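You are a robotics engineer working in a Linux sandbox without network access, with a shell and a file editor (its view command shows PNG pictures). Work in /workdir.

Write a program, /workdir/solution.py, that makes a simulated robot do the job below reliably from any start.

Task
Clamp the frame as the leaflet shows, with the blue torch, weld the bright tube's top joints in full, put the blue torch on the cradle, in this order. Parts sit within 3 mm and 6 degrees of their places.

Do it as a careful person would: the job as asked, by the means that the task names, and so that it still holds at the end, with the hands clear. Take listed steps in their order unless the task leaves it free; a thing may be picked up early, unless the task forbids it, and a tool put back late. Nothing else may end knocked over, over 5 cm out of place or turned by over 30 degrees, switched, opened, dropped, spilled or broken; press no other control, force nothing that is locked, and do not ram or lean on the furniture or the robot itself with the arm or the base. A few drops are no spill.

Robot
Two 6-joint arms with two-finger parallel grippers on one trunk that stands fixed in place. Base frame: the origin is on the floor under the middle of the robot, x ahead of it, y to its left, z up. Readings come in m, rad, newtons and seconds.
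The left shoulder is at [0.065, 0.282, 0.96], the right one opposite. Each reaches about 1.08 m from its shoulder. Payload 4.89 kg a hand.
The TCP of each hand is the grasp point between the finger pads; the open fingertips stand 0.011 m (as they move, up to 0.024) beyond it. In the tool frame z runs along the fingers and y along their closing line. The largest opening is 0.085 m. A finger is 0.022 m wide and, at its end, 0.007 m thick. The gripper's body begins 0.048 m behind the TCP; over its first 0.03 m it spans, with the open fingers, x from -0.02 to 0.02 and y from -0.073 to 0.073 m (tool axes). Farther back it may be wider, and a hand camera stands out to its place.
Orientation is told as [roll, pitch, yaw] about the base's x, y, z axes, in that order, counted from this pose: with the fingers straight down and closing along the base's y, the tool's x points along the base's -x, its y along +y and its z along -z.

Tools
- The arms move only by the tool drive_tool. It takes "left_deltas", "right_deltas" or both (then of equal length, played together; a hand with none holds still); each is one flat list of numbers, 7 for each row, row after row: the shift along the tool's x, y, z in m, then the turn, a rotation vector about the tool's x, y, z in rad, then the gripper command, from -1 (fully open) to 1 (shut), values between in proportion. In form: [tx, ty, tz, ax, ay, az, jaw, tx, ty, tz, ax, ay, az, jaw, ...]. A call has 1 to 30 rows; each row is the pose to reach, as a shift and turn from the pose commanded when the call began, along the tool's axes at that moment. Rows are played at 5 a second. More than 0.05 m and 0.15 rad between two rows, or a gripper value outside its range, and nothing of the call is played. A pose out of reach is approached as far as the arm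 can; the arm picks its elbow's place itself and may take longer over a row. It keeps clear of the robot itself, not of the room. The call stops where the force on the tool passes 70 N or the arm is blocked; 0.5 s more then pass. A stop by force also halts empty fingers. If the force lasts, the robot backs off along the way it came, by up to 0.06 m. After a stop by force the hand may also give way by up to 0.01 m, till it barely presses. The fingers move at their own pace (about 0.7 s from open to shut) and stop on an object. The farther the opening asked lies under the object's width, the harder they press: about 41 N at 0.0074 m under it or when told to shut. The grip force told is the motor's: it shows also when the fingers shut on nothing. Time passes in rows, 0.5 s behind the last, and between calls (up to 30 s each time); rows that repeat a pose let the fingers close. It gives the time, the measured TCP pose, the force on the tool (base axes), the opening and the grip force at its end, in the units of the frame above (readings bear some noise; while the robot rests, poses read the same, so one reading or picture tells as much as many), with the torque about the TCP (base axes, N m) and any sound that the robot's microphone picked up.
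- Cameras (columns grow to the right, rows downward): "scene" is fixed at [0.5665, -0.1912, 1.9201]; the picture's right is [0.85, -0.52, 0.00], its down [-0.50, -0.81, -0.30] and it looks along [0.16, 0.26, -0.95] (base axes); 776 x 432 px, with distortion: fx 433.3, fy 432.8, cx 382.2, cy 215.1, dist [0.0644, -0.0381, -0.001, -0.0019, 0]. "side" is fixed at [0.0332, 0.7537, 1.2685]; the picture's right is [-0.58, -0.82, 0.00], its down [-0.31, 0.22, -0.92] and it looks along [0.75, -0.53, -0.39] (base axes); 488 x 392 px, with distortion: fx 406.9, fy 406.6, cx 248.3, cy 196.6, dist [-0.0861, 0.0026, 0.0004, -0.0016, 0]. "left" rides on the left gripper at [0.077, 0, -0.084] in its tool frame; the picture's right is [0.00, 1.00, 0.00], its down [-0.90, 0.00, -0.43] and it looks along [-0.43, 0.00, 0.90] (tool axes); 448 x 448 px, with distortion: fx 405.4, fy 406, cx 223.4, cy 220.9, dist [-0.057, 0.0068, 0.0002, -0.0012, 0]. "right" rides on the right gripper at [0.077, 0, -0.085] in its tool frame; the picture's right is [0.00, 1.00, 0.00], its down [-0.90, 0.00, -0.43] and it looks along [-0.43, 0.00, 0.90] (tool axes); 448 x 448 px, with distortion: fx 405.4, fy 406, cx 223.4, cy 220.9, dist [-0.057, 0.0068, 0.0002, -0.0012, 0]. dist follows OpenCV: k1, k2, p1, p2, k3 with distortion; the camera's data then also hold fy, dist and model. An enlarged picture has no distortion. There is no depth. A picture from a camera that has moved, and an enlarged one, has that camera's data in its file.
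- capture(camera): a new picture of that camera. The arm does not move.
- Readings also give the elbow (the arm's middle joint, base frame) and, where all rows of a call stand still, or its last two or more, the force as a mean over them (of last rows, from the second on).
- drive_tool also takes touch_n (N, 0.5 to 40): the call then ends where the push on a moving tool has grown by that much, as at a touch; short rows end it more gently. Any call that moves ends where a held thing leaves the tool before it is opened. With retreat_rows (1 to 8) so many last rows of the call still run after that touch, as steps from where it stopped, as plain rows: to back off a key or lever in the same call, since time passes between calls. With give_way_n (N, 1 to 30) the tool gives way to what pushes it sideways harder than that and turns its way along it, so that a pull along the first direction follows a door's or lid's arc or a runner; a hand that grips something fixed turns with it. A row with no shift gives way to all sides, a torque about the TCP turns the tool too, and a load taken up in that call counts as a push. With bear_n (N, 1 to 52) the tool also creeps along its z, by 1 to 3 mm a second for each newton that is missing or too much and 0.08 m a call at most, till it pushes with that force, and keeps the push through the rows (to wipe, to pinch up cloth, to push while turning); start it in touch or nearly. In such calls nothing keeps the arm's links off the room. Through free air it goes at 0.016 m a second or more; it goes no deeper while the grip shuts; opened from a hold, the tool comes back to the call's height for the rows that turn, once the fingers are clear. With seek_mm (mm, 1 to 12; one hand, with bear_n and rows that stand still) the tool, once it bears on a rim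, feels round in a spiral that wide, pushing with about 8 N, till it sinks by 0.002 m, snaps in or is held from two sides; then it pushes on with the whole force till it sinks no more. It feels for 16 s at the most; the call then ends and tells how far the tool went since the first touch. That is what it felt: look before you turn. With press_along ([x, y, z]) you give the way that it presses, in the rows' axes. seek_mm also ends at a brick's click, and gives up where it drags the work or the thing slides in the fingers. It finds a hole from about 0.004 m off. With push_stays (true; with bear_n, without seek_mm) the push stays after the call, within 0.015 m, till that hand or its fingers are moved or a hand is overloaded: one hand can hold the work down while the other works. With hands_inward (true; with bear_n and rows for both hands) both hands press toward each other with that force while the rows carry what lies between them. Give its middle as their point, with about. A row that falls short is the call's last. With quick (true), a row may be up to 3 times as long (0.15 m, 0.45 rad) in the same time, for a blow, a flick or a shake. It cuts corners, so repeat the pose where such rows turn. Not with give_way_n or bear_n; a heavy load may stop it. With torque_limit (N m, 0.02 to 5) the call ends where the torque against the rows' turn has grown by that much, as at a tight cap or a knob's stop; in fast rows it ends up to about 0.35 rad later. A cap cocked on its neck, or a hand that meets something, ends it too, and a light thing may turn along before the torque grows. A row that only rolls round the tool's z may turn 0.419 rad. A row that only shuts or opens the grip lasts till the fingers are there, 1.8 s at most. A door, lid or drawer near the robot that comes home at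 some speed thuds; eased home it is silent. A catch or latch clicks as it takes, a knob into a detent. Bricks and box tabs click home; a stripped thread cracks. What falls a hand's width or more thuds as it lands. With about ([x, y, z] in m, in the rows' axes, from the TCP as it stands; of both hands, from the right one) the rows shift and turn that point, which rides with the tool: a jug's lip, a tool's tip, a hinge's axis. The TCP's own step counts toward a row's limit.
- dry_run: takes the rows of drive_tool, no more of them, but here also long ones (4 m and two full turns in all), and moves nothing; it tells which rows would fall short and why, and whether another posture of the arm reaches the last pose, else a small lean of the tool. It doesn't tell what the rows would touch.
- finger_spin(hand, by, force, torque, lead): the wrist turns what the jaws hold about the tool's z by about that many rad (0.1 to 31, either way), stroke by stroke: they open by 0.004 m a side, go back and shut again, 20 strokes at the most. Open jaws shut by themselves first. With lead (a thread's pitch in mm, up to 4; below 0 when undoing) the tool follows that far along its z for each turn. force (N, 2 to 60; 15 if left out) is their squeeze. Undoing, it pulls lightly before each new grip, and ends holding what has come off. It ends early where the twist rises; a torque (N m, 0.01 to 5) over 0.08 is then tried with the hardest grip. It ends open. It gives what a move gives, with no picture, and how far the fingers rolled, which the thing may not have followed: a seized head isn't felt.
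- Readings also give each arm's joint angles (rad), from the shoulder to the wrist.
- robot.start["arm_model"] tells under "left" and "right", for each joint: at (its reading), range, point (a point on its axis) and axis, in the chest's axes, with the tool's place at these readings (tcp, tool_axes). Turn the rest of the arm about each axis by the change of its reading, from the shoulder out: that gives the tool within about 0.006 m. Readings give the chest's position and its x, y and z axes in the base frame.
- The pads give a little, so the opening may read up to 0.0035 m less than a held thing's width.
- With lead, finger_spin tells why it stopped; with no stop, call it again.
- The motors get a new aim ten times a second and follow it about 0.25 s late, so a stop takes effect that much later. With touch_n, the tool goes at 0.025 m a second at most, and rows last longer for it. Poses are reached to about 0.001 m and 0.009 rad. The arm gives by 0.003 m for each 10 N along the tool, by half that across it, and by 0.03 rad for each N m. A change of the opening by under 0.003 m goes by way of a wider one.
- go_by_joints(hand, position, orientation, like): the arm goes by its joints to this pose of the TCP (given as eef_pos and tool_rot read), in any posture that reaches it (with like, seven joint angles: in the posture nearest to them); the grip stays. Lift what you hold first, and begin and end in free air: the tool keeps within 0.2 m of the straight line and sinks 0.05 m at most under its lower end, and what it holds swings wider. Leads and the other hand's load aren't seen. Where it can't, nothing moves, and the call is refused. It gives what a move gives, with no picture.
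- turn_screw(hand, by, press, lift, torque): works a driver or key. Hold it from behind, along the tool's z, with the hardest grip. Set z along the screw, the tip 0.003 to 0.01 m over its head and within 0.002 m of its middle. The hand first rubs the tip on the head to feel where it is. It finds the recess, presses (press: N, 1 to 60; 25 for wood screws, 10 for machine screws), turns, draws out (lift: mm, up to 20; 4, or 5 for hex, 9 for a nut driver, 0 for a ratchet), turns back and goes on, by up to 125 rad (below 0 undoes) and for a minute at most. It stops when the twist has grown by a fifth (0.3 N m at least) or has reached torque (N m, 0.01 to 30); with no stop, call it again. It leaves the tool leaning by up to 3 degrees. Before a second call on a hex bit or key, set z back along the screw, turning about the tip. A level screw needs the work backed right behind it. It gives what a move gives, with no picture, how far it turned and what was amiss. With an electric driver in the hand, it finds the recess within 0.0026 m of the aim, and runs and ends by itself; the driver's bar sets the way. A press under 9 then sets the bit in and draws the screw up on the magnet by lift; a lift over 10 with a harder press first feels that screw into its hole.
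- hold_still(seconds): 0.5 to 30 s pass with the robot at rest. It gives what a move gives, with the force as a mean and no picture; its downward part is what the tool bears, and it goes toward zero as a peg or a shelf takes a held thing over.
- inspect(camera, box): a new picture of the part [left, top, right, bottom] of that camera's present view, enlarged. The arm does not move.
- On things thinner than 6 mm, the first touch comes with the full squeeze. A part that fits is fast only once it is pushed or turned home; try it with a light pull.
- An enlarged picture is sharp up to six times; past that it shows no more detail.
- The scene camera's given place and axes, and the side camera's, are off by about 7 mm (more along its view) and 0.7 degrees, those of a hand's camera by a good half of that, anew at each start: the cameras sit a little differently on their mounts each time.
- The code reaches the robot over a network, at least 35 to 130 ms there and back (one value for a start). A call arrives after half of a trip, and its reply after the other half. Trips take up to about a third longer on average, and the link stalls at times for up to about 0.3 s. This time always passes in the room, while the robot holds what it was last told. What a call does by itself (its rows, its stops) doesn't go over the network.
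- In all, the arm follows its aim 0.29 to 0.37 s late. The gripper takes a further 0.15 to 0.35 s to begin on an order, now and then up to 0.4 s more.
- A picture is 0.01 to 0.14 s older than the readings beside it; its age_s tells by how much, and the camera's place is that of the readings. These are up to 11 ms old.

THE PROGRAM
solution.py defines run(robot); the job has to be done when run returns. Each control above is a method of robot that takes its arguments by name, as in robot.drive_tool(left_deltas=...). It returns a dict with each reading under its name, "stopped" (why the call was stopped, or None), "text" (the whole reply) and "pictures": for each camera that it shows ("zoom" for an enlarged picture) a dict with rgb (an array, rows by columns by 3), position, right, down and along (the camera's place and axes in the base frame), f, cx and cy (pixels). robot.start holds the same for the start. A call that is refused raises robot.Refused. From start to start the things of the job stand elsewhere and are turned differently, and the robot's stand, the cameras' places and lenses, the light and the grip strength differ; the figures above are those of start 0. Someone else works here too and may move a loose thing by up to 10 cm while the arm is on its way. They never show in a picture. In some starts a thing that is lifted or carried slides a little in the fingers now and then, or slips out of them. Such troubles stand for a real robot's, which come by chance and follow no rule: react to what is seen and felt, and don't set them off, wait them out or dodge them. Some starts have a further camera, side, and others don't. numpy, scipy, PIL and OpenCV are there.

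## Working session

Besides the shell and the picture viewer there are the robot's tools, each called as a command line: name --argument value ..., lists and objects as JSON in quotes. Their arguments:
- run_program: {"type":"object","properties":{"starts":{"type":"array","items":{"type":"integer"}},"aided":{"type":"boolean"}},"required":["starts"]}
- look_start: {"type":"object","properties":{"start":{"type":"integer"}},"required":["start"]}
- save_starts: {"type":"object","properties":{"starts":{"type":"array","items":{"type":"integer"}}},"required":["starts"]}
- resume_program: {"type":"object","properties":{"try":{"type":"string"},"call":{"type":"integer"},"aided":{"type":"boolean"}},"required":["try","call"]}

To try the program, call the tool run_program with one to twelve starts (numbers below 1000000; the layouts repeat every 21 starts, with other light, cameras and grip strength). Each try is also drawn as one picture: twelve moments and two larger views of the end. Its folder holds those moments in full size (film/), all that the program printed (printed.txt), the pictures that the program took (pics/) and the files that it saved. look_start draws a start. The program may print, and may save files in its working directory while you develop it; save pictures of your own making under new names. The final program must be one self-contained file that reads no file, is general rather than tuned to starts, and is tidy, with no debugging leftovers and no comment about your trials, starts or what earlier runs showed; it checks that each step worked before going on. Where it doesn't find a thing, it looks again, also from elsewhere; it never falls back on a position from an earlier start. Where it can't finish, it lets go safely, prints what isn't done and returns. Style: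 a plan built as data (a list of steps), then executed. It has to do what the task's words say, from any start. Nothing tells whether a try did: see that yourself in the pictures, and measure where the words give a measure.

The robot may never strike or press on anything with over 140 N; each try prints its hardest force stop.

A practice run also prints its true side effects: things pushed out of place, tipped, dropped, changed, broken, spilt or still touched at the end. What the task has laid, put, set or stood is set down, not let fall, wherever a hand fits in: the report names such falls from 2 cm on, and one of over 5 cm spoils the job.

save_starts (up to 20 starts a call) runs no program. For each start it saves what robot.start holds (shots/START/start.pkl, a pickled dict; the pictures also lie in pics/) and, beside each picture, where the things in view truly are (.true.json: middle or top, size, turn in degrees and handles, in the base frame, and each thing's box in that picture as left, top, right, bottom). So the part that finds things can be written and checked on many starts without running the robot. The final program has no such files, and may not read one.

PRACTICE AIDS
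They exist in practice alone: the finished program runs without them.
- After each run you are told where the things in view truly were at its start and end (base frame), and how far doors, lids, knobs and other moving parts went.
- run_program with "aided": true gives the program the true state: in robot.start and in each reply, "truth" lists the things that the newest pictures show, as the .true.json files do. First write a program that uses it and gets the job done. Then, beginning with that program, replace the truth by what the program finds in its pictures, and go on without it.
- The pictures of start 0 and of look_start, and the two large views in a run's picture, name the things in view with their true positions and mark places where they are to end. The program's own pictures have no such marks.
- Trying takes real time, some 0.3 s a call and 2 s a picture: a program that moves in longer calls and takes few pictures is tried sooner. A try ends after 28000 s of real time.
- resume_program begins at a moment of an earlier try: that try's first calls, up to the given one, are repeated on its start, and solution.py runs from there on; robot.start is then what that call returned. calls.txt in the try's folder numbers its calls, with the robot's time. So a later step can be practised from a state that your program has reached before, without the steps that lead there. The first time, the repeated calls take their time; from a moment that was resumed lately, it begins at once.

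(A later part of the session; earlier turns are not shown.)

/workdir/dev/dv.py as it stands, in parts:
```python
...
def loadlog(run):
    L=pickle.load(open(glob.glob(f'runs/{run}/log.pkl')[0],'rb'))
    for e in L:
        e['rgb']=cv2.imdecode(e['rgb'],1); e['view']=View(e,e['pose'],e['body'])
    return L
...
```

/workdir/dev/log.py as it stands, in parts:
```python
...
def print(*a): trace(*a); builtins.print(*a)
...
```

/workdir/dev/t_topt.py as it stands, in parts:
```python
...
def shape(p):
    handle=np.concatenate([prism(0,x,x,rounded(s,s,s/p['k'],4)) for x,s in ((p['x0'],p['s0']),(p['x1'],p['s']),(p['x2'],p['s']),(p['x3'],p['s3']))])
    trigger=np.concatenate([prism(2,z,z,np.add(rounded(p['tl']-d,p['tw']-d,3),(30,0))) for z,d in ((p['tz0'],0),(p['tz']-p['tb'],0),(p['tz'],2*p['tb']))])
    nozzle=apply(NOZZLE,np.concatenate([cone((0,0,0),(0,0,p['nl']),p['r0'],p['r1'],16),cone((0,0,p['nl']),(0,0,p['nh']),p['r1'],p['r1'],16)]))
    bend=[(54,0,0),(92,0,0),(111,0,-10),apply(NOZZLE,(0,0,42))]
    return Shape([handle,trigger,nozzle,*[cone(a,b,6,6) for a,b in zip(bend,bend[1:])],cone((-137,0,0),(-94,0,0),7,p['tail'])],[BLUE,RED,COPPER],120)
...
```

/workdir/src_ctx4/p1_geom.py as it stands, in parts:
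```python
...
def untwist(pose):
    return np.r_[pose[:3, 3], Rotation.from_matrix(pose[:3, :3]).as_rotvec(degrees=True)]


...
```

```bash
cd /workdir; cat src/p2_things.py; cat dev/t_show.py; cat dev/log.py | head -80; ls runs/022_start5 | head -30; grep -v "off aim" runs/022_start3/trace.txt | cut -c1-200 | sed -n '/== 11/,$p'
```

```text
# ------------------------------------------------------------------------------------------ things

HANDS = ("left", "right")
SIDE = {"left": 1, "right": -1}
OTHER = {"left": "right", "right": "left"}
FULL_OPENING = 85.0

# A hue is told by how far one colour channel stands above another.
GREY, YELLOW, RED, BLUE, COPPER = np.array([(0, 0, 0), (0, 1, -1), (1, -1, 0), (-1, 0, 1), (1, 0, -1)], np.float32)


def fingertip(opening):
    """How far the fingertips stand beyond the TCP."""
    return np.sqrt(57 ** 2 - (opening / 2 - 6) ** 2) - 31.5


def hand_boxes(narrow, wide=None):
    """The room that a hand takes while its fingers go between two openings; the fingers come first."""
    wide = narrow if wide is None else wide
    tip, back, inner, outer = fingertip(narrow), fingertip(wide), narrow / 2, wide / 2
    fingers = [box(-half, half, side * inner, side * (outer + thick), back - top, tip - bottom)
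               for half, thick, top, bottom in ((11, 7, 38, 0), (11, 13, 40, 5.5), (15, 34, 60, 36))
               for side in (-1, 1)]
    body = [box(-20, 20, -43, 43, -100, -40), box(-17, 17, -outer - 36, outer + 36, -62, back - 56),
            box(-20, 20, -73, 73, -98, -56), box(-42, 42, -28, 28, -200, -97), box(-28, 28, -42, 42, -200, -97),
            box(-60, -30, -20, 20, -126, -79), box(59, 101, -19, 19, -119, -77), box(30, 80, -19, 19, -130, -97),
            box(-48, 48, -48, 48, -295, -190)]
    return np.array(fingers + body)


HAND_BOXES = len(hand_boxes(0))


class Kind:
    """A sort of loose part: its looks, its room, the ways to hold it and the ways it lies."""

    def __init__(self, name, shape, boxes, grasps, rests, symmetries, entry, axis=0):
        self.name, self.shape, self.boxes = name, shape, np.array(boxes)
        self.rests, self.symmetries = rests, symmetries
        self.entry = entry      # a height over its place at which it is still clear of the fixture
        self.pivot = shift(z=axis)      # on the line along x about which the pads can rock it
        self.outer = box(*np.c_[shape.corners.min(0), shape.corners.max(0)].ravel())
        self.ranges = 170 + 1.2 * shape.radius + np.array([0, 50, 120])     # good distances for a camera
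        grasps = [(pose, width, cost) for pose, width, cost in grasps
                  if clearance((pose @ hand_boxes(width + 4))[None], self.boxes)[0] > 1.2]
        self.grasps, self.widths, self.costs = map(np.array, zip(*grasps))


def pinches(width, centre, closing, depths, cost):
    """Grasps from all round the closing axis, with the fingertips some way past a centre."""
    return [(shift(*centre) @ closing @ turn("y", lean) @ turn("z", flip) @ shift(z=depth - fingertip(width)),
             width, cost + 0.12 * (depths[0] - depth))
            for lean in range(0, 360, 10) for flip in (0, 180) for depth in depths]


def make_nest():
    """The nest's origin is between its pins under its floor, with x toward its closed end."""
    wall = [(13.1, 6), (18.1, 6), (18.1, 20), (15.8, 20), (13.1, 16)]
    pieces = [prism(2, 0, 6, list(itertools.product((-19.8, 25.7), (-18.1, 18.1)))),
              prism(0, -19.8, 25.7, wall), prism(0, -19.8, 25.7, [(-y, z) for y, z in wall]),
              prism(1, -13.1, 13.1, [(y + 7.6, z) for y, z in wall])]
    boxes = [box(-19.8, 25.7, -18.1, 18.1, 0, 6), box(20.7, 25.7, -18.1, 18.1, 0, 20), box(-17.4, 17.4, -4.9, 4.9, -11, 0)]
    boxes += [box(-19.8, 25.7, side * 13.1, side * 18.1, 0, 20) for side in (-1, 1)]
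    across, lengthwise = np.eye(4), turn("z", 90)
    grasps = pinches(45.5, (3, 0, 7), lengthwise, (9, 5.5), 3.0)
    for x, cost in ((3, 0), (-7, 0.7), (13, 0.7), (-14, 2.5), (20, 2.5)):
        grasps += pinches(36.2, (x, 0, 10), across, (7, 4, 1, -2), cost)
    for side in (-1, 1):
        grasps += pinches(5.0, (0, side * 15.6, 15), across, (6.5, 4.5, 2.5), 3.0)
        grasps += pinches(20.0, (3, side * 11, 10), turn("x", 90), (4, 1), 1.5)
    rests = [shift(z=11), shift(z=25.7) @ turn("y", 90)] + [shift(z=18.1) @ turn("x", a) for a in (90, -90)]
    return Kind("nest", Shape(pieces, [YELLOW] * 4, 25), boxes, grasps, rests, [np.eye(4)], 16, 10)


def make_bar(name, length, entry):
    """A square tube with its origin in its middle and x along it."""
    offsets = [x for x in (0, 12, 22, 32, 48, 64, 80) if x < length / 2 - 12]
    grasps = [grasp for x in offsets + [-x for x in offsets[1:]]
              for grasp in pinches(25.0, (x, 0, 0), np.eye(4), (7, 4, 1, -2), (x / 30) ** 2) if grasp[0][2, 2] < 0]
    symmetries = [turn("z", yaw) @ turn("x", roll) for yaw in (0, 180) for roll in (0, 90, 180, 270)]
    return Kind(name, Shape([prism(0, -length / 2, length / 2, rounded(24.7, 24.7, 3.3))], [GREY], 53, 2.0),
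                [box(-length / 2, length / 2, -12.5, 12.5, -12.5, 12.5)], grasps,
                [shift(z=12.5)], symmetries, entry)


NEST, BEAM, TUBE = make_nest(), make_bar("beam", 190, 18), make_bar("tube", 123, 27)
NEST_PINS = [cone((x, 0, 0), (x, 0, -11), 4.9, 4.9) for x in (-12.5, 12.5)]

# The fixture and its surroundings, in the bench frame.
TABLE_Z, TABLE_FRONT = -32.0, -225.0
HOLES = np.array([(x, y, 0) for x in (-87.5, -62.5, 62.5, 87.5) for y in (-75, -25, 25, 75)], float)
TUBE_X, TOP_FACE_Z = 25.0, 31.0
TABLE = box(TABLE_FRONT, 600, -750, 750, -80, TABLE_Z)
PLATE = box(-112, 112, -170, 170, TABLE_Z, 0)
RACK = box(-191, -147, -175, 175, TABLE_Z, -20)
EARTH_LEAD = [(142, -115, 2), (190, -115, -22), (245, -190, -26), (265, -260, -26), (330, -295, 0)]
FITTINGS = np.array(
    [box(x - 7, x + 7, y - 7, y + 7, 0, 6) for x in (-91, 91) for y in (-147, 147)]
    + [box(TUBE_X - 18, TUBE_X + 18, y - 6, y + 6, 0, 20) for y in (-40, 40)]
    + [box(92, 144, -127, -103, -2, 10)] + [rod(a, b, 8) for a, b in zip(EARTH_LEAD, EARTH_LEAD[1:])])
BACKDROP = np.array([box(280, 500, -240, 60, TABLE_Z, 200), box(290, 600, -490, -240, TABLE_Z, 260)])
LEAFLET_WIDTH = 420.0
LEAFLET = np.array([turn("y", 27) @ box(-6, 200, -LEAFLET_WIDTH / 2 - 30, LEAFLET_WIDTH / 2 + 30, -5, 340)])
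TORCH_LEAD = np.array([box(55, 130, -700, -500, TABLE_Z, 75), box(130, 360, -720, -370, TABLE_Z, 40)])

# A toggle clamp. A lever's frame has its origin in the pivot and z along the handle.
CLAMP_X, LEVER_OPEN, LEVER_SHUT = -28.0, 62.0, 2.0      # the lever's lean from upright
LEVER_HANDLE, LEVER_OPENING = np.array([0, 0, 94.0]), 40.0
LEVER_GRASPS = np.array([shift(z=102) @ turn("z", closing) @ turn("y", 180 + tilt)
                         for closing in range(0, 360, 90) for tilt in range(-60, 61, 15)])


def lever_pose(side, lean):
    return shift(CLAMP_X, side * 149, 27) @ turn("z", 90 - 90 * side) @ turn("x", -lean)


def clamp_boxes(side, lean):
    """Boxes of a clamp in the bench frame; the lever's handle comes last."""
    mount = shift(CLAMP_X) @ turn("z", 90 - 90 * side)
    lowered = 80 * (LEVER_OPEN - lean) / (LEVER_OPEN - LEVER_SHUT)
    arm = mount @ shift(0, 127, 53) @ turn("x", 10 + lowered)
    return np.array([mount @ box(-22, 22, 113, 164, 0, 10), mount @ box(-14, 14, 117, 161, 0, 35),
                     mount @ box(-12, 12, 117, 137, 35, 63), arm @ box(-9, 9, -8, 8, 0, 70),
                     arm @ box(-8, 8, -24, 26, 44, 60), lever_pose(side, lean) @ box(-13, 13, -20, 9, 0, 62),
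                     lever_pose(side, lean) @ box(-7, 7, -10, 10, 62, 119)])


# The torch. Its frame lies on the handle's axis, with x toward the nozzle and z toward the trigger.
NOZZLE = shift(148.5, 0, -62.2) @ turn("y", -35)        # at the nozzle's tip, with z up its axis
TRIGGER = np.array([30.0, 0, 26])       # the middle of its top
CRADLE = np.array([box(-106, 65, -30, 30, -91, -85)]       # in the frame of the torch that lies on it
                  + [box(x - 6, x + 6, -half, half, low, high) for x in (39, -80)
                     for half, low, high in ((24, -85, -18), (31, -18, 11))])


def make_torch():
    handle = np.concatenate([prism(0, x, x, rounded(size, size, size / 3.1, 4))
                             for x, size in ((-93.9, 24), (-88, 32.3), (45, 32.3), (54.4, 22))])
    trigger = np.concatenate([prism(2, z, z, np.add(rounded(29.1 - less, 15.6 - less, 3), (TRIGGER[0], 0)))
                              for z, less in ((19.5, 0), (25.3, 0), (26.3, 2))])
    nozzle = apply(NOZZLE, np.concatenate([cone((0, 0, 0), (0, 0, 16), 5.3, 8, 16), cone((0, 0, 16), (0, 0, 43), 8, 8, 16)]))
    bend = [(54, 0, 0), (92, 0, 0), (111, 0, -10), apply(NOZZLE, (0, 0, 42))]
    plain = [cone(a, b, 6, 6) for a, b in zip(bend, bend[1:])] + [cone((-137, 0, 0), (-94, 0, 0), 7, 11)]
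    boxes = [box(-95, 55, -16.5, 16.5, -16.5, 16.5), box(15, 45, -8, 8, 16.5, 26), box(-137, -95, -11, 11, -11, 11),
             box(55, 103, -6, 6, -6, 6), NOZZLE @ box(-8, 8, -8, 8, 0, 72)]
    grasps = [grasp for x in (-10, -20, -30, -40) for grasp in pinches(34.0, (x, 0, 0), np.eye(4), (13,), -x / 20)]
    return Kind("torch", Shape([handle, trigger, nozzle, *plain], [BLUE, RED, COPPER], 120), boxes, grasps, [], [np.eye(4)], 32)


TORCH = make_torch()
HANDLE_MIDDLE, CRADLE_HEIGHT = np.array([-20.0, 0, 0]), TABLE_Z + 91
NOZZLE_CORNERS = apply(NOZZLE @ box(-8, 8, -8, 8, 0, 42), CORNERS)
JOINT_Y, JOINT_HALF = 62.0, 12.5


def joint_frame(side):
    """The middle of one of the tube's top joints in the bench frame, with x along it."""
    return shift(TUBE_X, side * JOINT_Y, TOP_FACE_Z)
"usage: t_show.py run n,n,n [cols] [scale]"
exec(open('dev/dv.py').read())
L=loadlog(sys.argv[1]); ims=[]; S=float(sys.argv[4]) if len(sys.argv)>4 else 1
for n in eval('['+sys.argv[2]+']'):
    e=L[n]; im=big(e['rgb'],S,.75)
    for h,l in e['loads'].items():
        if l and len(sys.argv)<6: draw_shape(im,e['view'],KINDS[l[0]].shape,e['tools'][h]@l[1],S)
    cv2.putText(im,f"{n%len(L)} {e['camera']} t={e['t']}",(4,16),0,.5,(0,255,255),1); ims.append(im)
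cv2.imwrite('m1.png',grid(ims,int(sys.argv[3]) if len(sys.argv)>3 else 4))


import pickle, time, traceback
np.set_printoptions(precision=2, suppress=True, linewidth=200)
import builtins
TRACE = []
def trace(*a): a and TRACE.append(" ".join(str(round(x, 2) if isinstance(x, float) else x) for x in a))
def print(*a): trace(*a); builtins.print(*a)
OFF_AIM = 1.8
LOG = []; TAG = [""]; TRUTH = {}
class Spy:
    "records truth and the time"
    def __init__(s, robot): s.r = robot; s.start = robot.start; s.Refused = robot.Refused; s.truth = robot.start.get("truth"); s.t = 0; s.calls = 0
    def __getattr__(s, name):
        def call(**kw):
            r = getattr(s.r, name)(**kw); s.calls += 1
            if r.get("truth"): s.truth = r["truth"]
            if "t" in r: s.t = r["t"]
            odd = [x for x in r["text"].split("\n") if not x.startswith(("left_", "right_", "t:", "chest")) and "joints allow" not in x and x.strip()]
            if name != "inspect" and odd and not (len(odd) == 1 and "as much as was asked" in odd[0]): trace("   [%s t=%s]" % (name, s.t), " | ".join(odd)[:400])
            return r
        return call
_view = Mover.view
def view(self, camera, points=None, margin=0.0):
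    v = _view(self, camera, points, margin)
    LOG.append(dict(tag=TAG[0], camera=camera, rgb=cv2.imencode(".png", v.image.astype(np.uint8))[1], f=v.focal, cx=v.centre[0] + .5, cy=v.centre[1] + .5, pose=v.pose, body=v.body,
                    truth=self.arms.robot.truth, tools={h: self.arms.tool(h) for h in HANDS}, openings={h: self.arms.opening(h) for h in HANDS}, bench=self.cell.bench, t=self.arms.robot.t,
                    loose=[(p.kind.name, p.pose, p.doubt) for p in self.cell.loose], fitted=[(p.kind.name, p.pose, p.doubt) for p in self.cell.fitted],
                    loads={h: p and (p.kind.name, p.pose) for h, p in self.loads.items()}, points=points, levers=dict(self.cell.levers)))
    v.number = len(LOG) - 1
    return v
Mover.view = view
def save_log(): open("trace.txt", "w").write("\n".join(TRACE) + "\n"); pickle.dump(LOG, open("log.pkl", "wb"))
def true_pose(t):
    T = shift(*np.array(t["centre"]) * 1000)
    if t["name"] == "yellow nest": return T @ turn("z", t["yaw"] - 90) @ shift(-2.95, 0, -4.5), NEST
    return T @ shift(z=0.5) @ turn("z", t["yaw"]), BEAM if t["name"] == "dark beam" else TUBE
calls.txt
film
film.png
log.pkl
pics
printed.txt
solution.py
states.pkl
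trace.txt
== 11 take the torch   call 299 view 102 t 725 real 1201
   unmoved torch 0.89 541 [-0.28  0.15  0.23  0.27  0.63 -0.34]
   examine torch 0.79 873 [ 0.3  -1.02 -0.14 -1.46  0.01  0.5 ] [  80.91 -369.71   58.88]
  torch transfer right 0.25 [-25.71   0.     9.9    0.   150.     0.  ] [ 0.  0. -0. -0. -0.  0.]
  grip 34.0 [3.7 0.  2.2] [-0.03, -0.01, -0.05] [ 0.96  1.69 -2.9   0.17  0.    0.33]
== 12 weld the left joint   call 313 view 108 t 758 real 1258
  load 2 0.75 678 [-0.17  0.53  2.38  0.16 -0.18 -0.2 ] [0.1  0.15 0.13 0.29 0.08 0.21]
  nozzle 2 0.63 [-0.05  1.12 -0.15  0.77  0.22 -0.46]
  slid 32 278 1035 951
  start [-14.99  -2.06  12.09] -14.88 [ 0.    0.    0.    5.24 -6.82 74.87] [1.  0.1 1.4]
   [drive_tool t=809.4] heard: click, click
  slid 11 294 1035 1007
  passed 2 False
  bead 1 ([], np.False_) 115
== 13 weld the right joint   call 336 view 116 t 823 real 1413
  load 2 0.78 698 [ 0.71  0.53  0.37  0.45 -0.21 -0.25] [0.1  0.13 0.13 0.27 0.07 0.21]
  nozzle 2 0.6 [ 0.58  0.5  -0.18  0.26 -0.04 -0.1 ]
  slid 18 184 1013 921
  start [-15.27  -0.41  12.89] -14.88 [ 0.  0.  0.  0.  0. 75.] [-1.   1.6  1. ]
   [drive_tool t=875.7] heard: click, click
  slid 20 253 1013 1010
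  passed 4 False
  bead -1 ([], np.False_) 123
== 14 lay the torch on its cradle   call 360 view 124 t 889 real 1572
  load 2 0.71 612 [-0.78 -0.72  0.11 -0.82  0.21  0.62] [0.15 0.21 0.14 0.41 0.11 0.27]
  above [-0.2   0.05  0.12] [ 0.54  0.2  32.01] [-0.3  0.8 -3. ]
  lowered True [ 0.2   0.16 -0.05] [-0.86  0.7   5.81] [ 0.6  0.  -1.6] [0.01, 0.03, -0.04]
  load 2 0.63 714 [2.37 0.03 4.17 0.54 0.29 0.17] [0.16 0.2  0.13 0.4  0.11 0.25]
  above [-0.08 -0.07  0.17] [ 0.52 -0.75 31.62] [ 0.2  0.3 -3.4]
  lowered True [0.25 0.29 0.03] [-0.38  0.35  0.92] [-0.7 -0.4 -0.1] [0.06, 0.02, -0.06]
   unmoved torch 0.89 541 [-0.1   0.68  0.15  1.26  0.81 -0.8 ]
   examine torch 0.78 891 [-0.29 -0.46 -0.48 -0.05  0.35 -0.13] [  80.9  -369.58   59.45]
  torch on cradle [ 0.13 -0.01  0.57  0.23  0.09 -0.1 ]
== end   call 391 t 975 real 1748
```

```bash
cd /workdir; timeout 200 python3 -u dev/t_show.py 022_start6 '159,160,161,162,163,164' 3 1.3; cat dev/dv.py | head -70
```

```text
"dev helpers: load modules, draw overlays"
import glob,json,time,sys,pickle
trace=lambda *a: print(*[round(x,2) if isinstance(x,float) else x for x in a])
for f in sorted(glob.glob('src/p[0-9]*_*.py')): exec(compile(open(f).read(),f,'exec'))
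np.set_printoptions(precision=1,suppress=True,linewidth=200)
CUBE=np.array(list(itertools.product((-1,1),repeat=3)),float)
CE=[(i,j) for i in range(8) for j in range(i) if np.abs(CUBE[i]-CUBE[j]).sum()==2]
def pj(pose,f,c,P):
    q=apply(inv(pose),P); return f*q[...,:2]/q[...,2:]+c,q[...,2]
def draw_boxes(im,pose,f,c,boxes,col=(0,255,0),S=2):
    for b in boxes:
        uv,z=pj(pose,f,c,apply(b,CUBE))
        if z.min()<10: continue
        uv=(uv+.5)*S-.5
        for i,j in CE: cv2.line(im,tuple((uv[i]*16).astype(int).tolist()),tuple((uv[j]*16).astype(int).tolist()),col,1,cv2.LINE_AA,4)
def big(rgb,S=2,g=0.75): return cv2.resize((255*(np.asarray(rgb)[...,::-1]/255.)**g).astype(np.uint8),None,fx=S,fy=S,interpolation=cv2.INTER_CUBIC)
def hcat(ims):
    h=max(i.shape[0] for i in ims); return np.hstack([np.pad(i,((0,h-i.shape[0]),(0,4),(0,0))) for i in ims])
def vcat(ims):
    w=max(i.shape[1] for i in ims); return np.vstack([np.pad(i,((0,4),(0,w-i.shape[1]),(0,0))) for i in ims])
def grid(ims,n): return vcat([hcat(ims[i:i+n]) for i in range(0,len(ims),n)])
HE9={'left':np.array([-0.8,-2.3,-2.3,*np.degrees([0.0033,-0.0013,-0.002])]),'right':np.array([-3.8,-0.3,5.2,*np.degrees([0.006,-0.0050,0.0005])])}
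def picpose(c): return frame(np.array(c['position'])*1000,c['along'],c['right'])
def loadpic(path):
    c=json.load(open(path[:-4]+'.json')); c['rgb']=cv2.imread(path)[...,::-1].copy(); return c
CAMERA_MOUNT = shift(77, 0, -84.3) @ turn("z", 90) @ turn("x", -25.5)
def loadlog(run):
    L=pickle.load(open(glob.glob(f'runs/{run}/log.pkl')[0],'rb'))
    for e in L:
        e['rgb']=cv2.imdecode(e['rgb'],1); e['view']=View(e,e['pose'],e['body'])
    return L
def true_pose(t):
    T = shift(*np.array(t["centre"]) * 1000)
    if t["name"] == "yellow nest": return T @ turn("z", t["yaw"] - 90) @ shift(-2.95, 0, -4.5), NEST
    return T @ shift(z=0.5) @ turn("z", t["yaw"]), BEAM if t["name"] == "dark beam" else TUBE
def truths(L):
    seen={}
    for e in L:
        for t in e["truth"] or []:
            if t["name"] in ("yellow nest", "dark beam", "bright tube"): seen[tuple(t["centre"])] = t
    return sorted(seen.values(),key=lambda t:t['centre'][1])
def draw_shape(im,view,shape,pose,S=2,col=(0,255,0),blockers=()):
    n,o,t=edge_runs(view,shape,pose,blockers)
    for p in ((view.project(apply(pose,shape.runs[n][:,::2].reshape(-1,3)))+.5)*S-.5): cv2.circle(im,tuple((p*16).astype(int).tolist()),10,col,-1,cv2.LINE_AA,4)
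CRADLE_PLACE = shift(80, -370, 59) @ turn("z", 90)
def mkcell(bench):
    c=Cell({'left':np.array([60,420,960.]),'right':np.array([60,-420,960.])}); c.bench=bench; c.cradle=bench@CRADLE_PLACE; return c
def mkjob(bench):
    j=Surveyor.__new__(Surveyor); j.cell=mkcell(bench); j.loads=dict.fromkeys(HANDS); return j
KINDS={k.name:k for k in STOCK}
class FakeArms(Arms):
    def __init__(s,tools,openings):
        s.aims=dict(tools); s.asked=dict(openings); s.readings={}; s.tracks=[]
    def tool(s,h): return s.aims[h]
    def opening(s,h): return s.asked[h]
    def force(s,h): return np.zeros(3)
    def drive(s,tracks,**o):
        for h,t in tracks.items():
            for k,(a,b) in enumerate(zip([s.aims[h],*t],t)):
                d,an=apart(a,b)
                if d>49 or an>8.4: print('LONG ROW',h,k,len(t),round(d),round(an,1))
            s.aims[h]=t[-1]; s.tracks.append((h,t))
        return False
def job_at(run,n,base=None):
    L=loadlog(run); e=L[n]; S=pickle.load(open(f'runs/{base or run}/states.pkl','rb')); S=S[max(S)]
    j=JOBC.__new__(JOBC); j.cell=c=mkcell(e['bench']); c.leaflet=S['leaflet']; c.levers=e['levers']; c.shoulders=S['shoulders']
    c.loose=[Part(KINDS[k],p,d) for k,p,d in e['loose']]; c.fitted=[Part(KINDS[k],p,d) for k,p,d in e['fitted']]
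    j.loads={h:l and Part(KINDS[l[0]],l[1]) for h,l in e['loads'].items()}; j.arms=FakeArms(e['tools'],e['openings'])
    j.cameras=Cameras.__new__(Cameras); j.cameras.mounts=S['mounts']; return j,L
JOBC=[c for c in list(globals().values()) if isinstance(c,type) and issubclass(c,Mover)][-1]
```

View /workdir/m1.png

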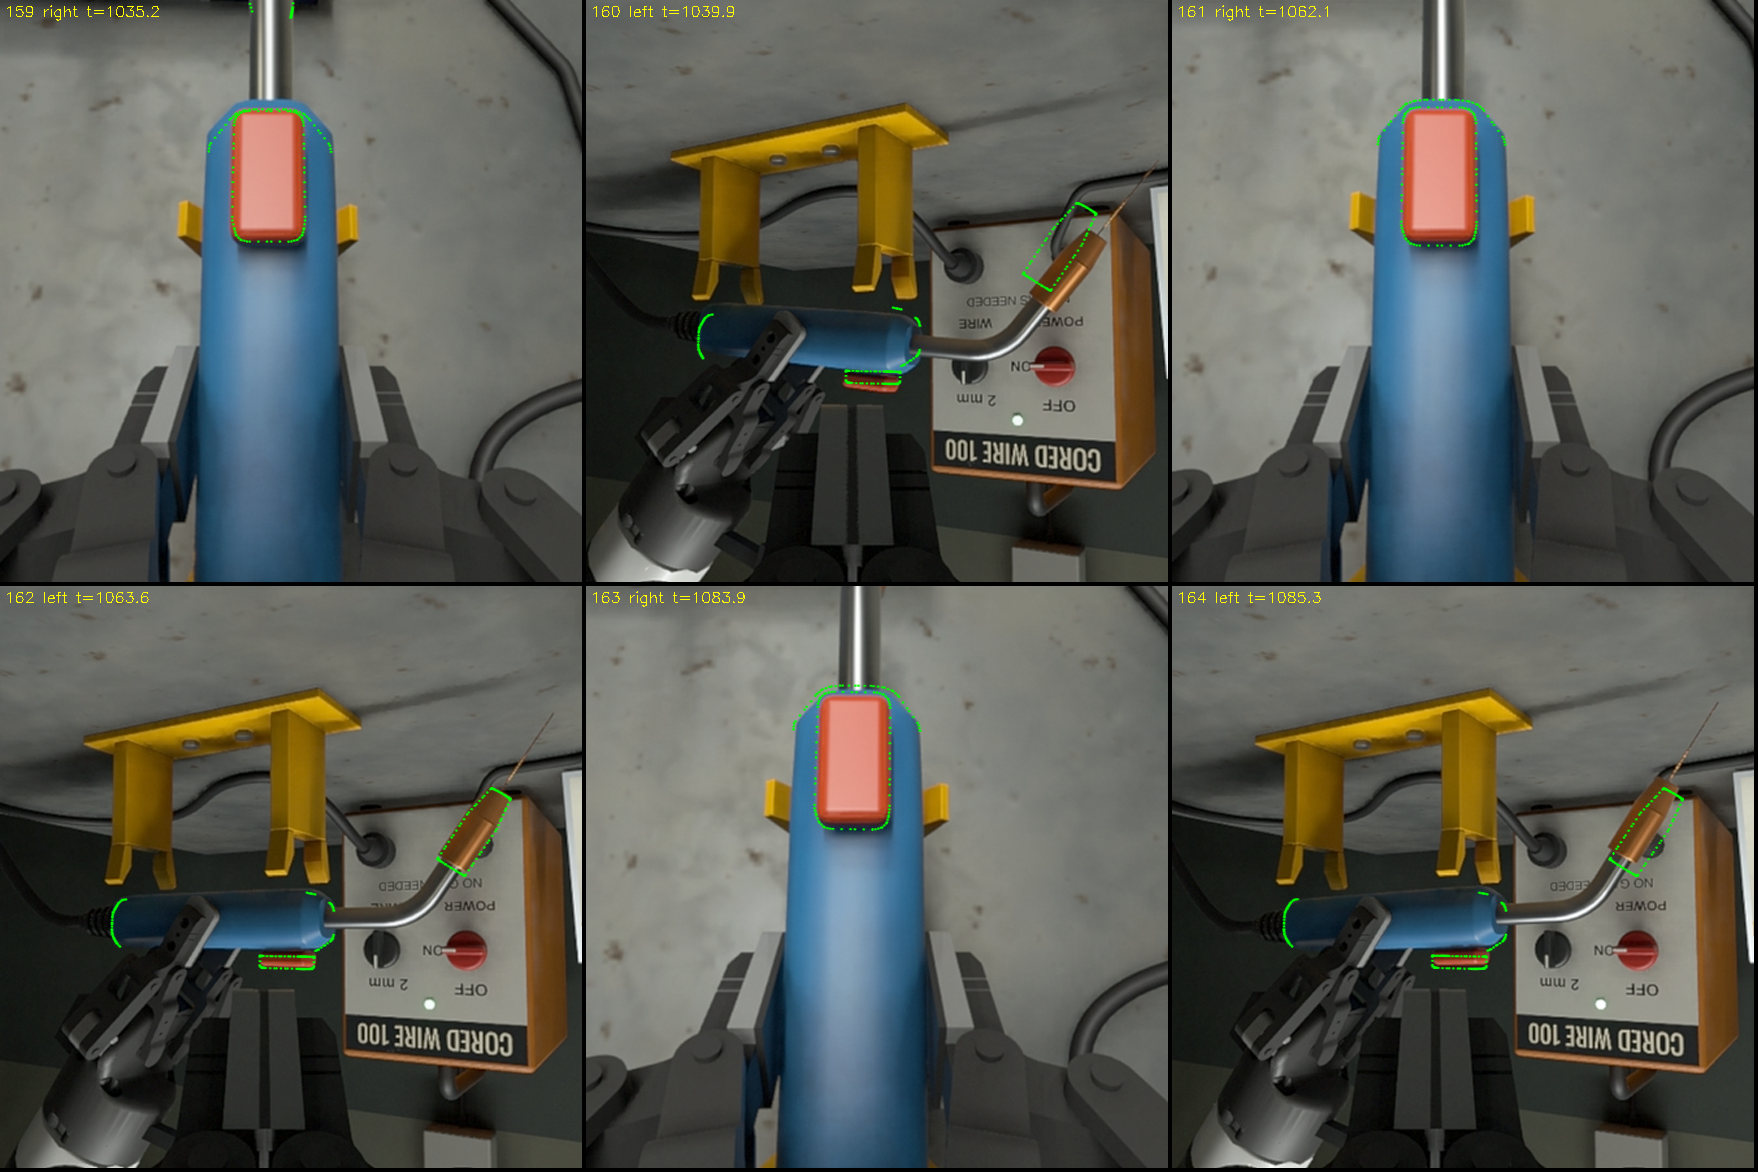

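```bash
cd /workdir; cat > dev/t_tt.py <<'E'
exec(open('dev/dv.py').read())
np.set_printoptions(precision=2)
for run in sys.argv[1:]:
    L=loadlog(run); print('#',run)
    S=pickle.load(open(f'runs/{run}/states.pkl','rb')); S=S[max(S)]
    print(S.keys()); print('cradle',untwist(S['cradle']) if 'cradle' in S else None,'bench',untwist(L[-1]['bench']))
    for n,e in enumerate(L):
        t=[t for t in e['truth'] or [] if 'torch' in t['name']]
        ld=[(h,l) for h,l in e['loads'].items() if l and l[0]=='torch']
        if t and (ld or n<1):
            t=t[0]
            if ld:
                h,l=ld[0]; T=e['tools'][h]@l[1]; q=inv(l[1])
                print(n,e['camera'],'tool',e['tools'][h][:3,3],'tool yaw',round(np.degrees(np.arctan2(*e['tools'][h][[1,0],1]))%180,2),'roll',round(np.degrees(e['tools'][h][2,1]),2),'| inhand y',l[1][1,3].round(2),np.degrees(l[1][1,[0,2]]),'| belief',T[:3,3],Rotation.from_matrix(T[:3,:3]).as_euler('xyz',degrees=True),'| true',{k:v for k,v in t.items() if k not in('name','box','size')})
            else: print(n,t)
E
timeout 300 python3 -u dev/t_tt.py 022_start6 | cut -c1-330 | awk 'NR<6 || NR>20' | head -24; sed -n '/== 11/,/== 12/p' runs/022_start6/trace.txt | cut -c1-200
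```

```text
# 022_start6
dict_keys(['shoulders', 'bench', 'leaflet', 'levers', 'cradle', 'loose', 'fitted', 'loads', 'aims', 'sags', 'clicks', 'asked', 'mounts', 'lenses', 'readings', 'extra', 'calls'])
cradle [ 925.12 -269.53  830.35   -1.13   -1.11   90.47] bench [845.09  99.95 771.7    0.     0.     0.01]
0 {'name': 'blue torch', 'centre': [0.925, -0.259, 0.806], 'size': [0.283, 0.034, 0.082], 'yaw': -90.0, 'tilt': 0, 'foot_top_z': [0.765, 0.847]}
143 right tool [793.4  49.5 986.2] tool yaw 150.46 roll 0.11 | inhand y 0.0 [0. 0.] | belief [803.44  67.13 965.89] [-0.13 27.28 60.4 ] | true {'centre': [0.803, 0.066, 0.94], 'yaw': -119.0, 'tilt': 27, 'foot_top_z': [0.838, 1.041]}
159 right tool [ 925.1 -296.6  870.9] tool yaw 0.27 roll 2.78 | inhand y 0.08 [-0.31  0.99] | belief [ 925.47 -270.09  862.3 ] [-1.79 -0.   90.58] | true {'centre': [0.926, -0.256, 0.839], 'yaw': -89.0, 'tilt': 5, 'foot_top_z': [0.786, 0.893]}
160 left tool [ 925.2 -296.5  871. ] tool yaw 0.27 roll 2.78 | inhand y 0.08 [-0.31  0.99] | belief [ 925.57 -269.99  862.4 ] [-1.79 -0.   90.58] | true {'centre': [0.926, -0.256, 0.839], 'yaw': -89.0, 'tilt': 5, 'foot_top_z': [0.786, 0.893]}
161 right tool [ 924.7 -294.9  871.5] tool yaw 0.49 roll 2.16 | inhand y -0.09 [0.02 0.58] | belief [ 924.74 -269.28  862.39] [-1.58  0.   90.46] | true {'centre': [0.926, -0.258, 0.837], 'yaw': -90.0, 'tilt': 2, 'foot_top_z': [0.795, 0.878]}
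162 left tool [ 924.8 -295.   871.6] tool yaw 0.49 roll 2.16 | inhand y -0.09 [0.02 0.58] | belief [ 924.84 -269.38  862.49] [-1.58  0.   90.46] | true {'centre': [0.926, -0.258, 0.837], 'yaw': -90.0, 'tilt': 2, 'foot_top_z': [0.795, 0.878]}
163 right tool [ 926.2 -295.3  871.3] tool yaw 1.05 roll 1.07 | inhand y -0.34 [0.75 0.1 ] | belief [ 925.55 -269.18  862.34] [-0.97 -0.08 90.3 ] | true {'centre': [0.926, -0.258, 0.836], 'yaw': -89.0, 'tilt': 2, 'foot_top_z': [0.79, 0.882]}
164 left tool [ 926.2 -295.1  871.4] tool yaw 1.05 roll 1.07 | inhand y -0.34 [0.75 0.1 ] | belief [ 925.55 -268.98  862.44] [-0.97 -0.08 90.3 ] | true {'centre': [0.926, -0.258, 0.836], 'yaw': -89.0, 'tilt': 2, 'foot_top_z': [0.79, 0.882]}
165 right tool [ 926.3 -295.5  870.7] tool yaw 1.06 roll 1.72 | inhand y -0.24 [0.79 0.28] | belief [ 925.81 -269.05  862.54] [-1.43 -0.04 90.27] | true {'centre': [0.927, -0.257, 0.83], 'yaw': -89.0, 'tilt': 2, 'foot_top_z': [0.788, 0.872]}
166 left tool [ 926.3 -295.9  870.9] tool yaw 1.06 roll 1.72 | inhand y -0.24 [0.79 0.28] | belief [ 925.81 -269.45  862.74] [-1.43 -0.04 90.27] | true {'centre': [0.927, -0.257, 0.83], 'yaw': -89.0, 'tilt': 2, 'foot_top_z': [0.788, 0.872]}
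167 right tool [ 924.8 -296.   876.4] tool yaw 1.23 roll 1.88 | inhand y -0.3 [0.77 0.4 ] | belief [ 924.38 -268.61  862.14] [-1.47 -0.19 90.47] | true {'centre': [0.926, -0.258, 0.836], 'yaw': -90.0, 'tilt': 3, 'foot_top_z': [0.791, 0.88]}
168 left tool [ 924.9 -296.   876.6] tool yaw 1.11 roll 1.97 | inhand y -0.3 [0.77 0.4 ] | belief [ 924.57 -268.61  862.35] [-1.56 -0.19 90.34] | true {'centre': [0.926, -0.258, 0.836], 'yaw': -90.0, 'tilt': 3, 'foot_top_z': [0.792, 0.88]}
169 right tool [ 926.  -297.3  876.9] tool yaw 1.64 roll 1.96 | inhand y -0.6 [1.22 0.41] | belief [ 925.09 -269.73  862.86] [-1.55 -0.15 90.43] | true {'centre': [0.927, -0.258, 0.836], 'yaw': -89.0, 'tilt': 3, 'foot_top_z': [0.793, 0.88]}
170 left tool [ 926.  -297.3  876.9] tool yaw 1.64 roll 1.96 | inhand y -0.6 [1.22 0.41] | belief [ 925.09 -269.73  862.86] [-1.55 -0.15 90.43] | true {'centre': [0.927, -0.258, 0.836], 'yaw': -89.0, 'tilt': 3, 'foot_top_z': [0.793, 0.88]}
171 right tool [ 926.6 -298.1  876.2] tool yaw 2.42 roll 1.1 | inhand y -0.47 [1.66 0.04] | belief [ 925.19 -269.71  862.46] [-1.06 -0.27 90.77] | true {'centre': [0.926, -0.259, 0.836], 'yaw': -88.0, 'tilt': 2, 'foot_top_z': [0.792, 0.88]}
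172 left tool [ 926.7 -298.1  876.3] tool yaw 2.42 roll 1.1 | inhand y -0.47 [1.66 0.04] | belief [ 925.29 -269.71  862.56] [-1.06 -0.27 90.77] | true {'centre': [0.926, -0.259, 0.836], 'yaw': -88.0, 'tilt': 2, 'foot_top_z': [0.792, 0.88]}
173 right tool [ 926.9 -298.1  876. ] tool yaw 1.81 roll 1.32 | inhand y -0.57 [ 1.6  -0.16] | belief [ 925.73 -269.59  863.22] [-1.48 -0.13 90.2 ] | true {'centre': [0.927, -0.258, 0.837], 'yaw': -89.0, 'tilt': 2, 'foot_top_z': [0.794, 0.879]}
174 left tool [ 926.9 -298.1  876.1] tool yaw 1.75 roll 1.32 | inhand y -0.57 [ 1.6  -0.16] | belief [ 925.76 -269.58  863.32] [-1.48 -0.13 90.15] | true {'centre': [0.927, -0.258, 0.837], 'yaw': -89.0, 'tilt': 2, 'foot_top_z': [0.795, 0.879]}
175 right tool [ 926.8 -298.4  874.8] tool yaw 2.4 roll 1.41 | inhand y -0.55 [1.62 0.1 ] | belief [ 925.35 -269.52  862.47] [-1.31 -0.2  90.78] | true {'centre': [0.927, -0.258, 0.835], 'yaw': -88.0, 'tilt': 2, 'foot_top_z': [0.792, 0.879]}
176 left tool [ 926.9 -298.2  874.7] tool yaw 2.4 roll 1.41 | inhand y -0.55 [1.62 0.1 ] | belief [ 925.45 -269.32  862.37] [-1.31 -0.2  90.78] | true {'centre': [0.927, -0.258, 0.835], 'yaw': -88.0, 'tilt': 2, 'foot_top_z': [0.792, 0.879]}
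177 right tool [ 926.9 -298.2  874.7] tool yaw 2.4 roll 1.41 | inhand y -0.55 [1.62 0.1 ] | belief [ 925.45 -269.32  862.37] [-1.31 -0.2  90.78] | true {'centre': [0.927, -0.258, 0.835], 'yaw': -88.0, 'tilt': 2, 'foot_top_z': [0.792, 0.879]}
== 11 take the torch   call 374 view 137 t 862 real 1484
   unmoved torch 0.89 264 [-1.36 -0.26  0.26 -0.09  0.77 -0.39]
   off aim right [-0.65  0.82  2.91 -0.1   0.39  0.26] [ 0.28  1.33 -3.44  0.14  0.39 -0.01] [ 0.3 -0.6  0.2] 866.4
   examine torch 0.78 919 [-0.59 -0.09 -0.35 -1.36  0.07  0.05] [  79.99 -369.49   58.65]
  torch transfer right 2.26 [-27.35   0.     8.75 169.14   0.    61.56] [ 0.  0.  0.  0. -0.  0.]
  grip 34.2 [0.  1.6 3. ] [-0.07, 0.05, 0.03] [-0.06 -1.03  0.06 -0.14  0.03 -0.08]
== 12 weld the left joint   call 388 view 143 t 892 real 1538
```

```bash
cd /workdir; cat dev/t_bead.py; sed -n '/^def judge_bead/,/^def /p' src/p4_vision.py; for r in "022_start1 (122,1),(130,1),(138,1),(146,1),(154,-1)" "022_start3 (115,1),(123,-1)" "022_start5 (108,1),(116,-1)" "022_start6 (150,1),(158,-1)"; do set -- $r; timeout 200 python3 -u dev/t_bead.py $1 "$2"; cp m1.png /tmp/b_$1.png; done; python3 -c "
import cv2,numpy as np
I=[cv2.imread('/tmp/b_022_start%d.png'%s) for s in (1,3,5,6)]; print([i.shape for i in I])"
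```

```text
"usage: t_bead.py run n:side,..."
exec(open('dev/dv.py').read())
L=loadlog(sys.argv[1]); ims=[]
for n,side in eval('['+sys.argv[2]+']'):
    e=L[n]; ch=Chart([e['view']],e['bench']@shift(TUBE_X,side*JOINT_Y,TOP_FACE_Z+.5),(-25,25),(-12,12),0.1)
    im=big(ch.image,1,.8)
    for x in range(-25,26,5): cv2.line(im,(250+10*x,0),(250+10*x,12),(0,255,0))
    for x in (-12.5,12.5): cv2.line(im,(int(250+10*x),20),(int(250+10*x),60),(0,0,255))
    cv2.line(im,(0,120),(40,120),(0,0,255))
    cv2.putText(im,f"{n} {e['camera']} side {side}",(4,230),0,.5,(0,255,255),1); ims.append(im)
cv2.imwrite('m1.png',grid(ims,3))
def judge_bead(view, joint):
    """The ends of each stretch of a joint that no bead covers, and whether the bead is dull brown anywhere.

    A sound bead is a little warmer in colour than the steel, a spoilt one much warmer.
    """
    chart = Chart([view], joint, (-20, 20), (-12, 12), 0.25)
    warmth = tint(blur(chart.image, 1.5), COPPER)
    bead, brown = (ndimage.binary_opening(ndimage.binary_fill_holes(warmth > np.median(warmth) + more), np.ones((size, size)))
                   for more, size in ((0.045, 7), (0.155, 13)))
    along = np.arange(bead.shape[1]) * chart.pitch - 20
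    middle, across = len(bead) // 2, np.abs(along) < JOINT_HALF - 0.7
    bare = along[across & ~bead[middle]]
    stretches = [(run[0], run[-1]) for run in np.split(bare, 1 + np.nonzero(np.diff(bare) > 8)[0]) if len(run)]
    return stretches, brown[middle, across].any()


def leaflet_foot(chart):
[(488, 1512, 3), (244, 1008, 3), (244, 1008, 3), (244, 1008, 3)]
```

```bash
cd /workdir; python3 -c "
import cv2,numpy as np
I=[cv2.imread('/tmp/b_022_start%d.png'%s) for s in (1,3,5,6)]
I=[np.pad(i,((0,0),(0,1512-i.shape[1]),(0,0))) for i in I]
cv2.imwrite('m1.png',np.vstack(I))"
```

```text
(no output)
```

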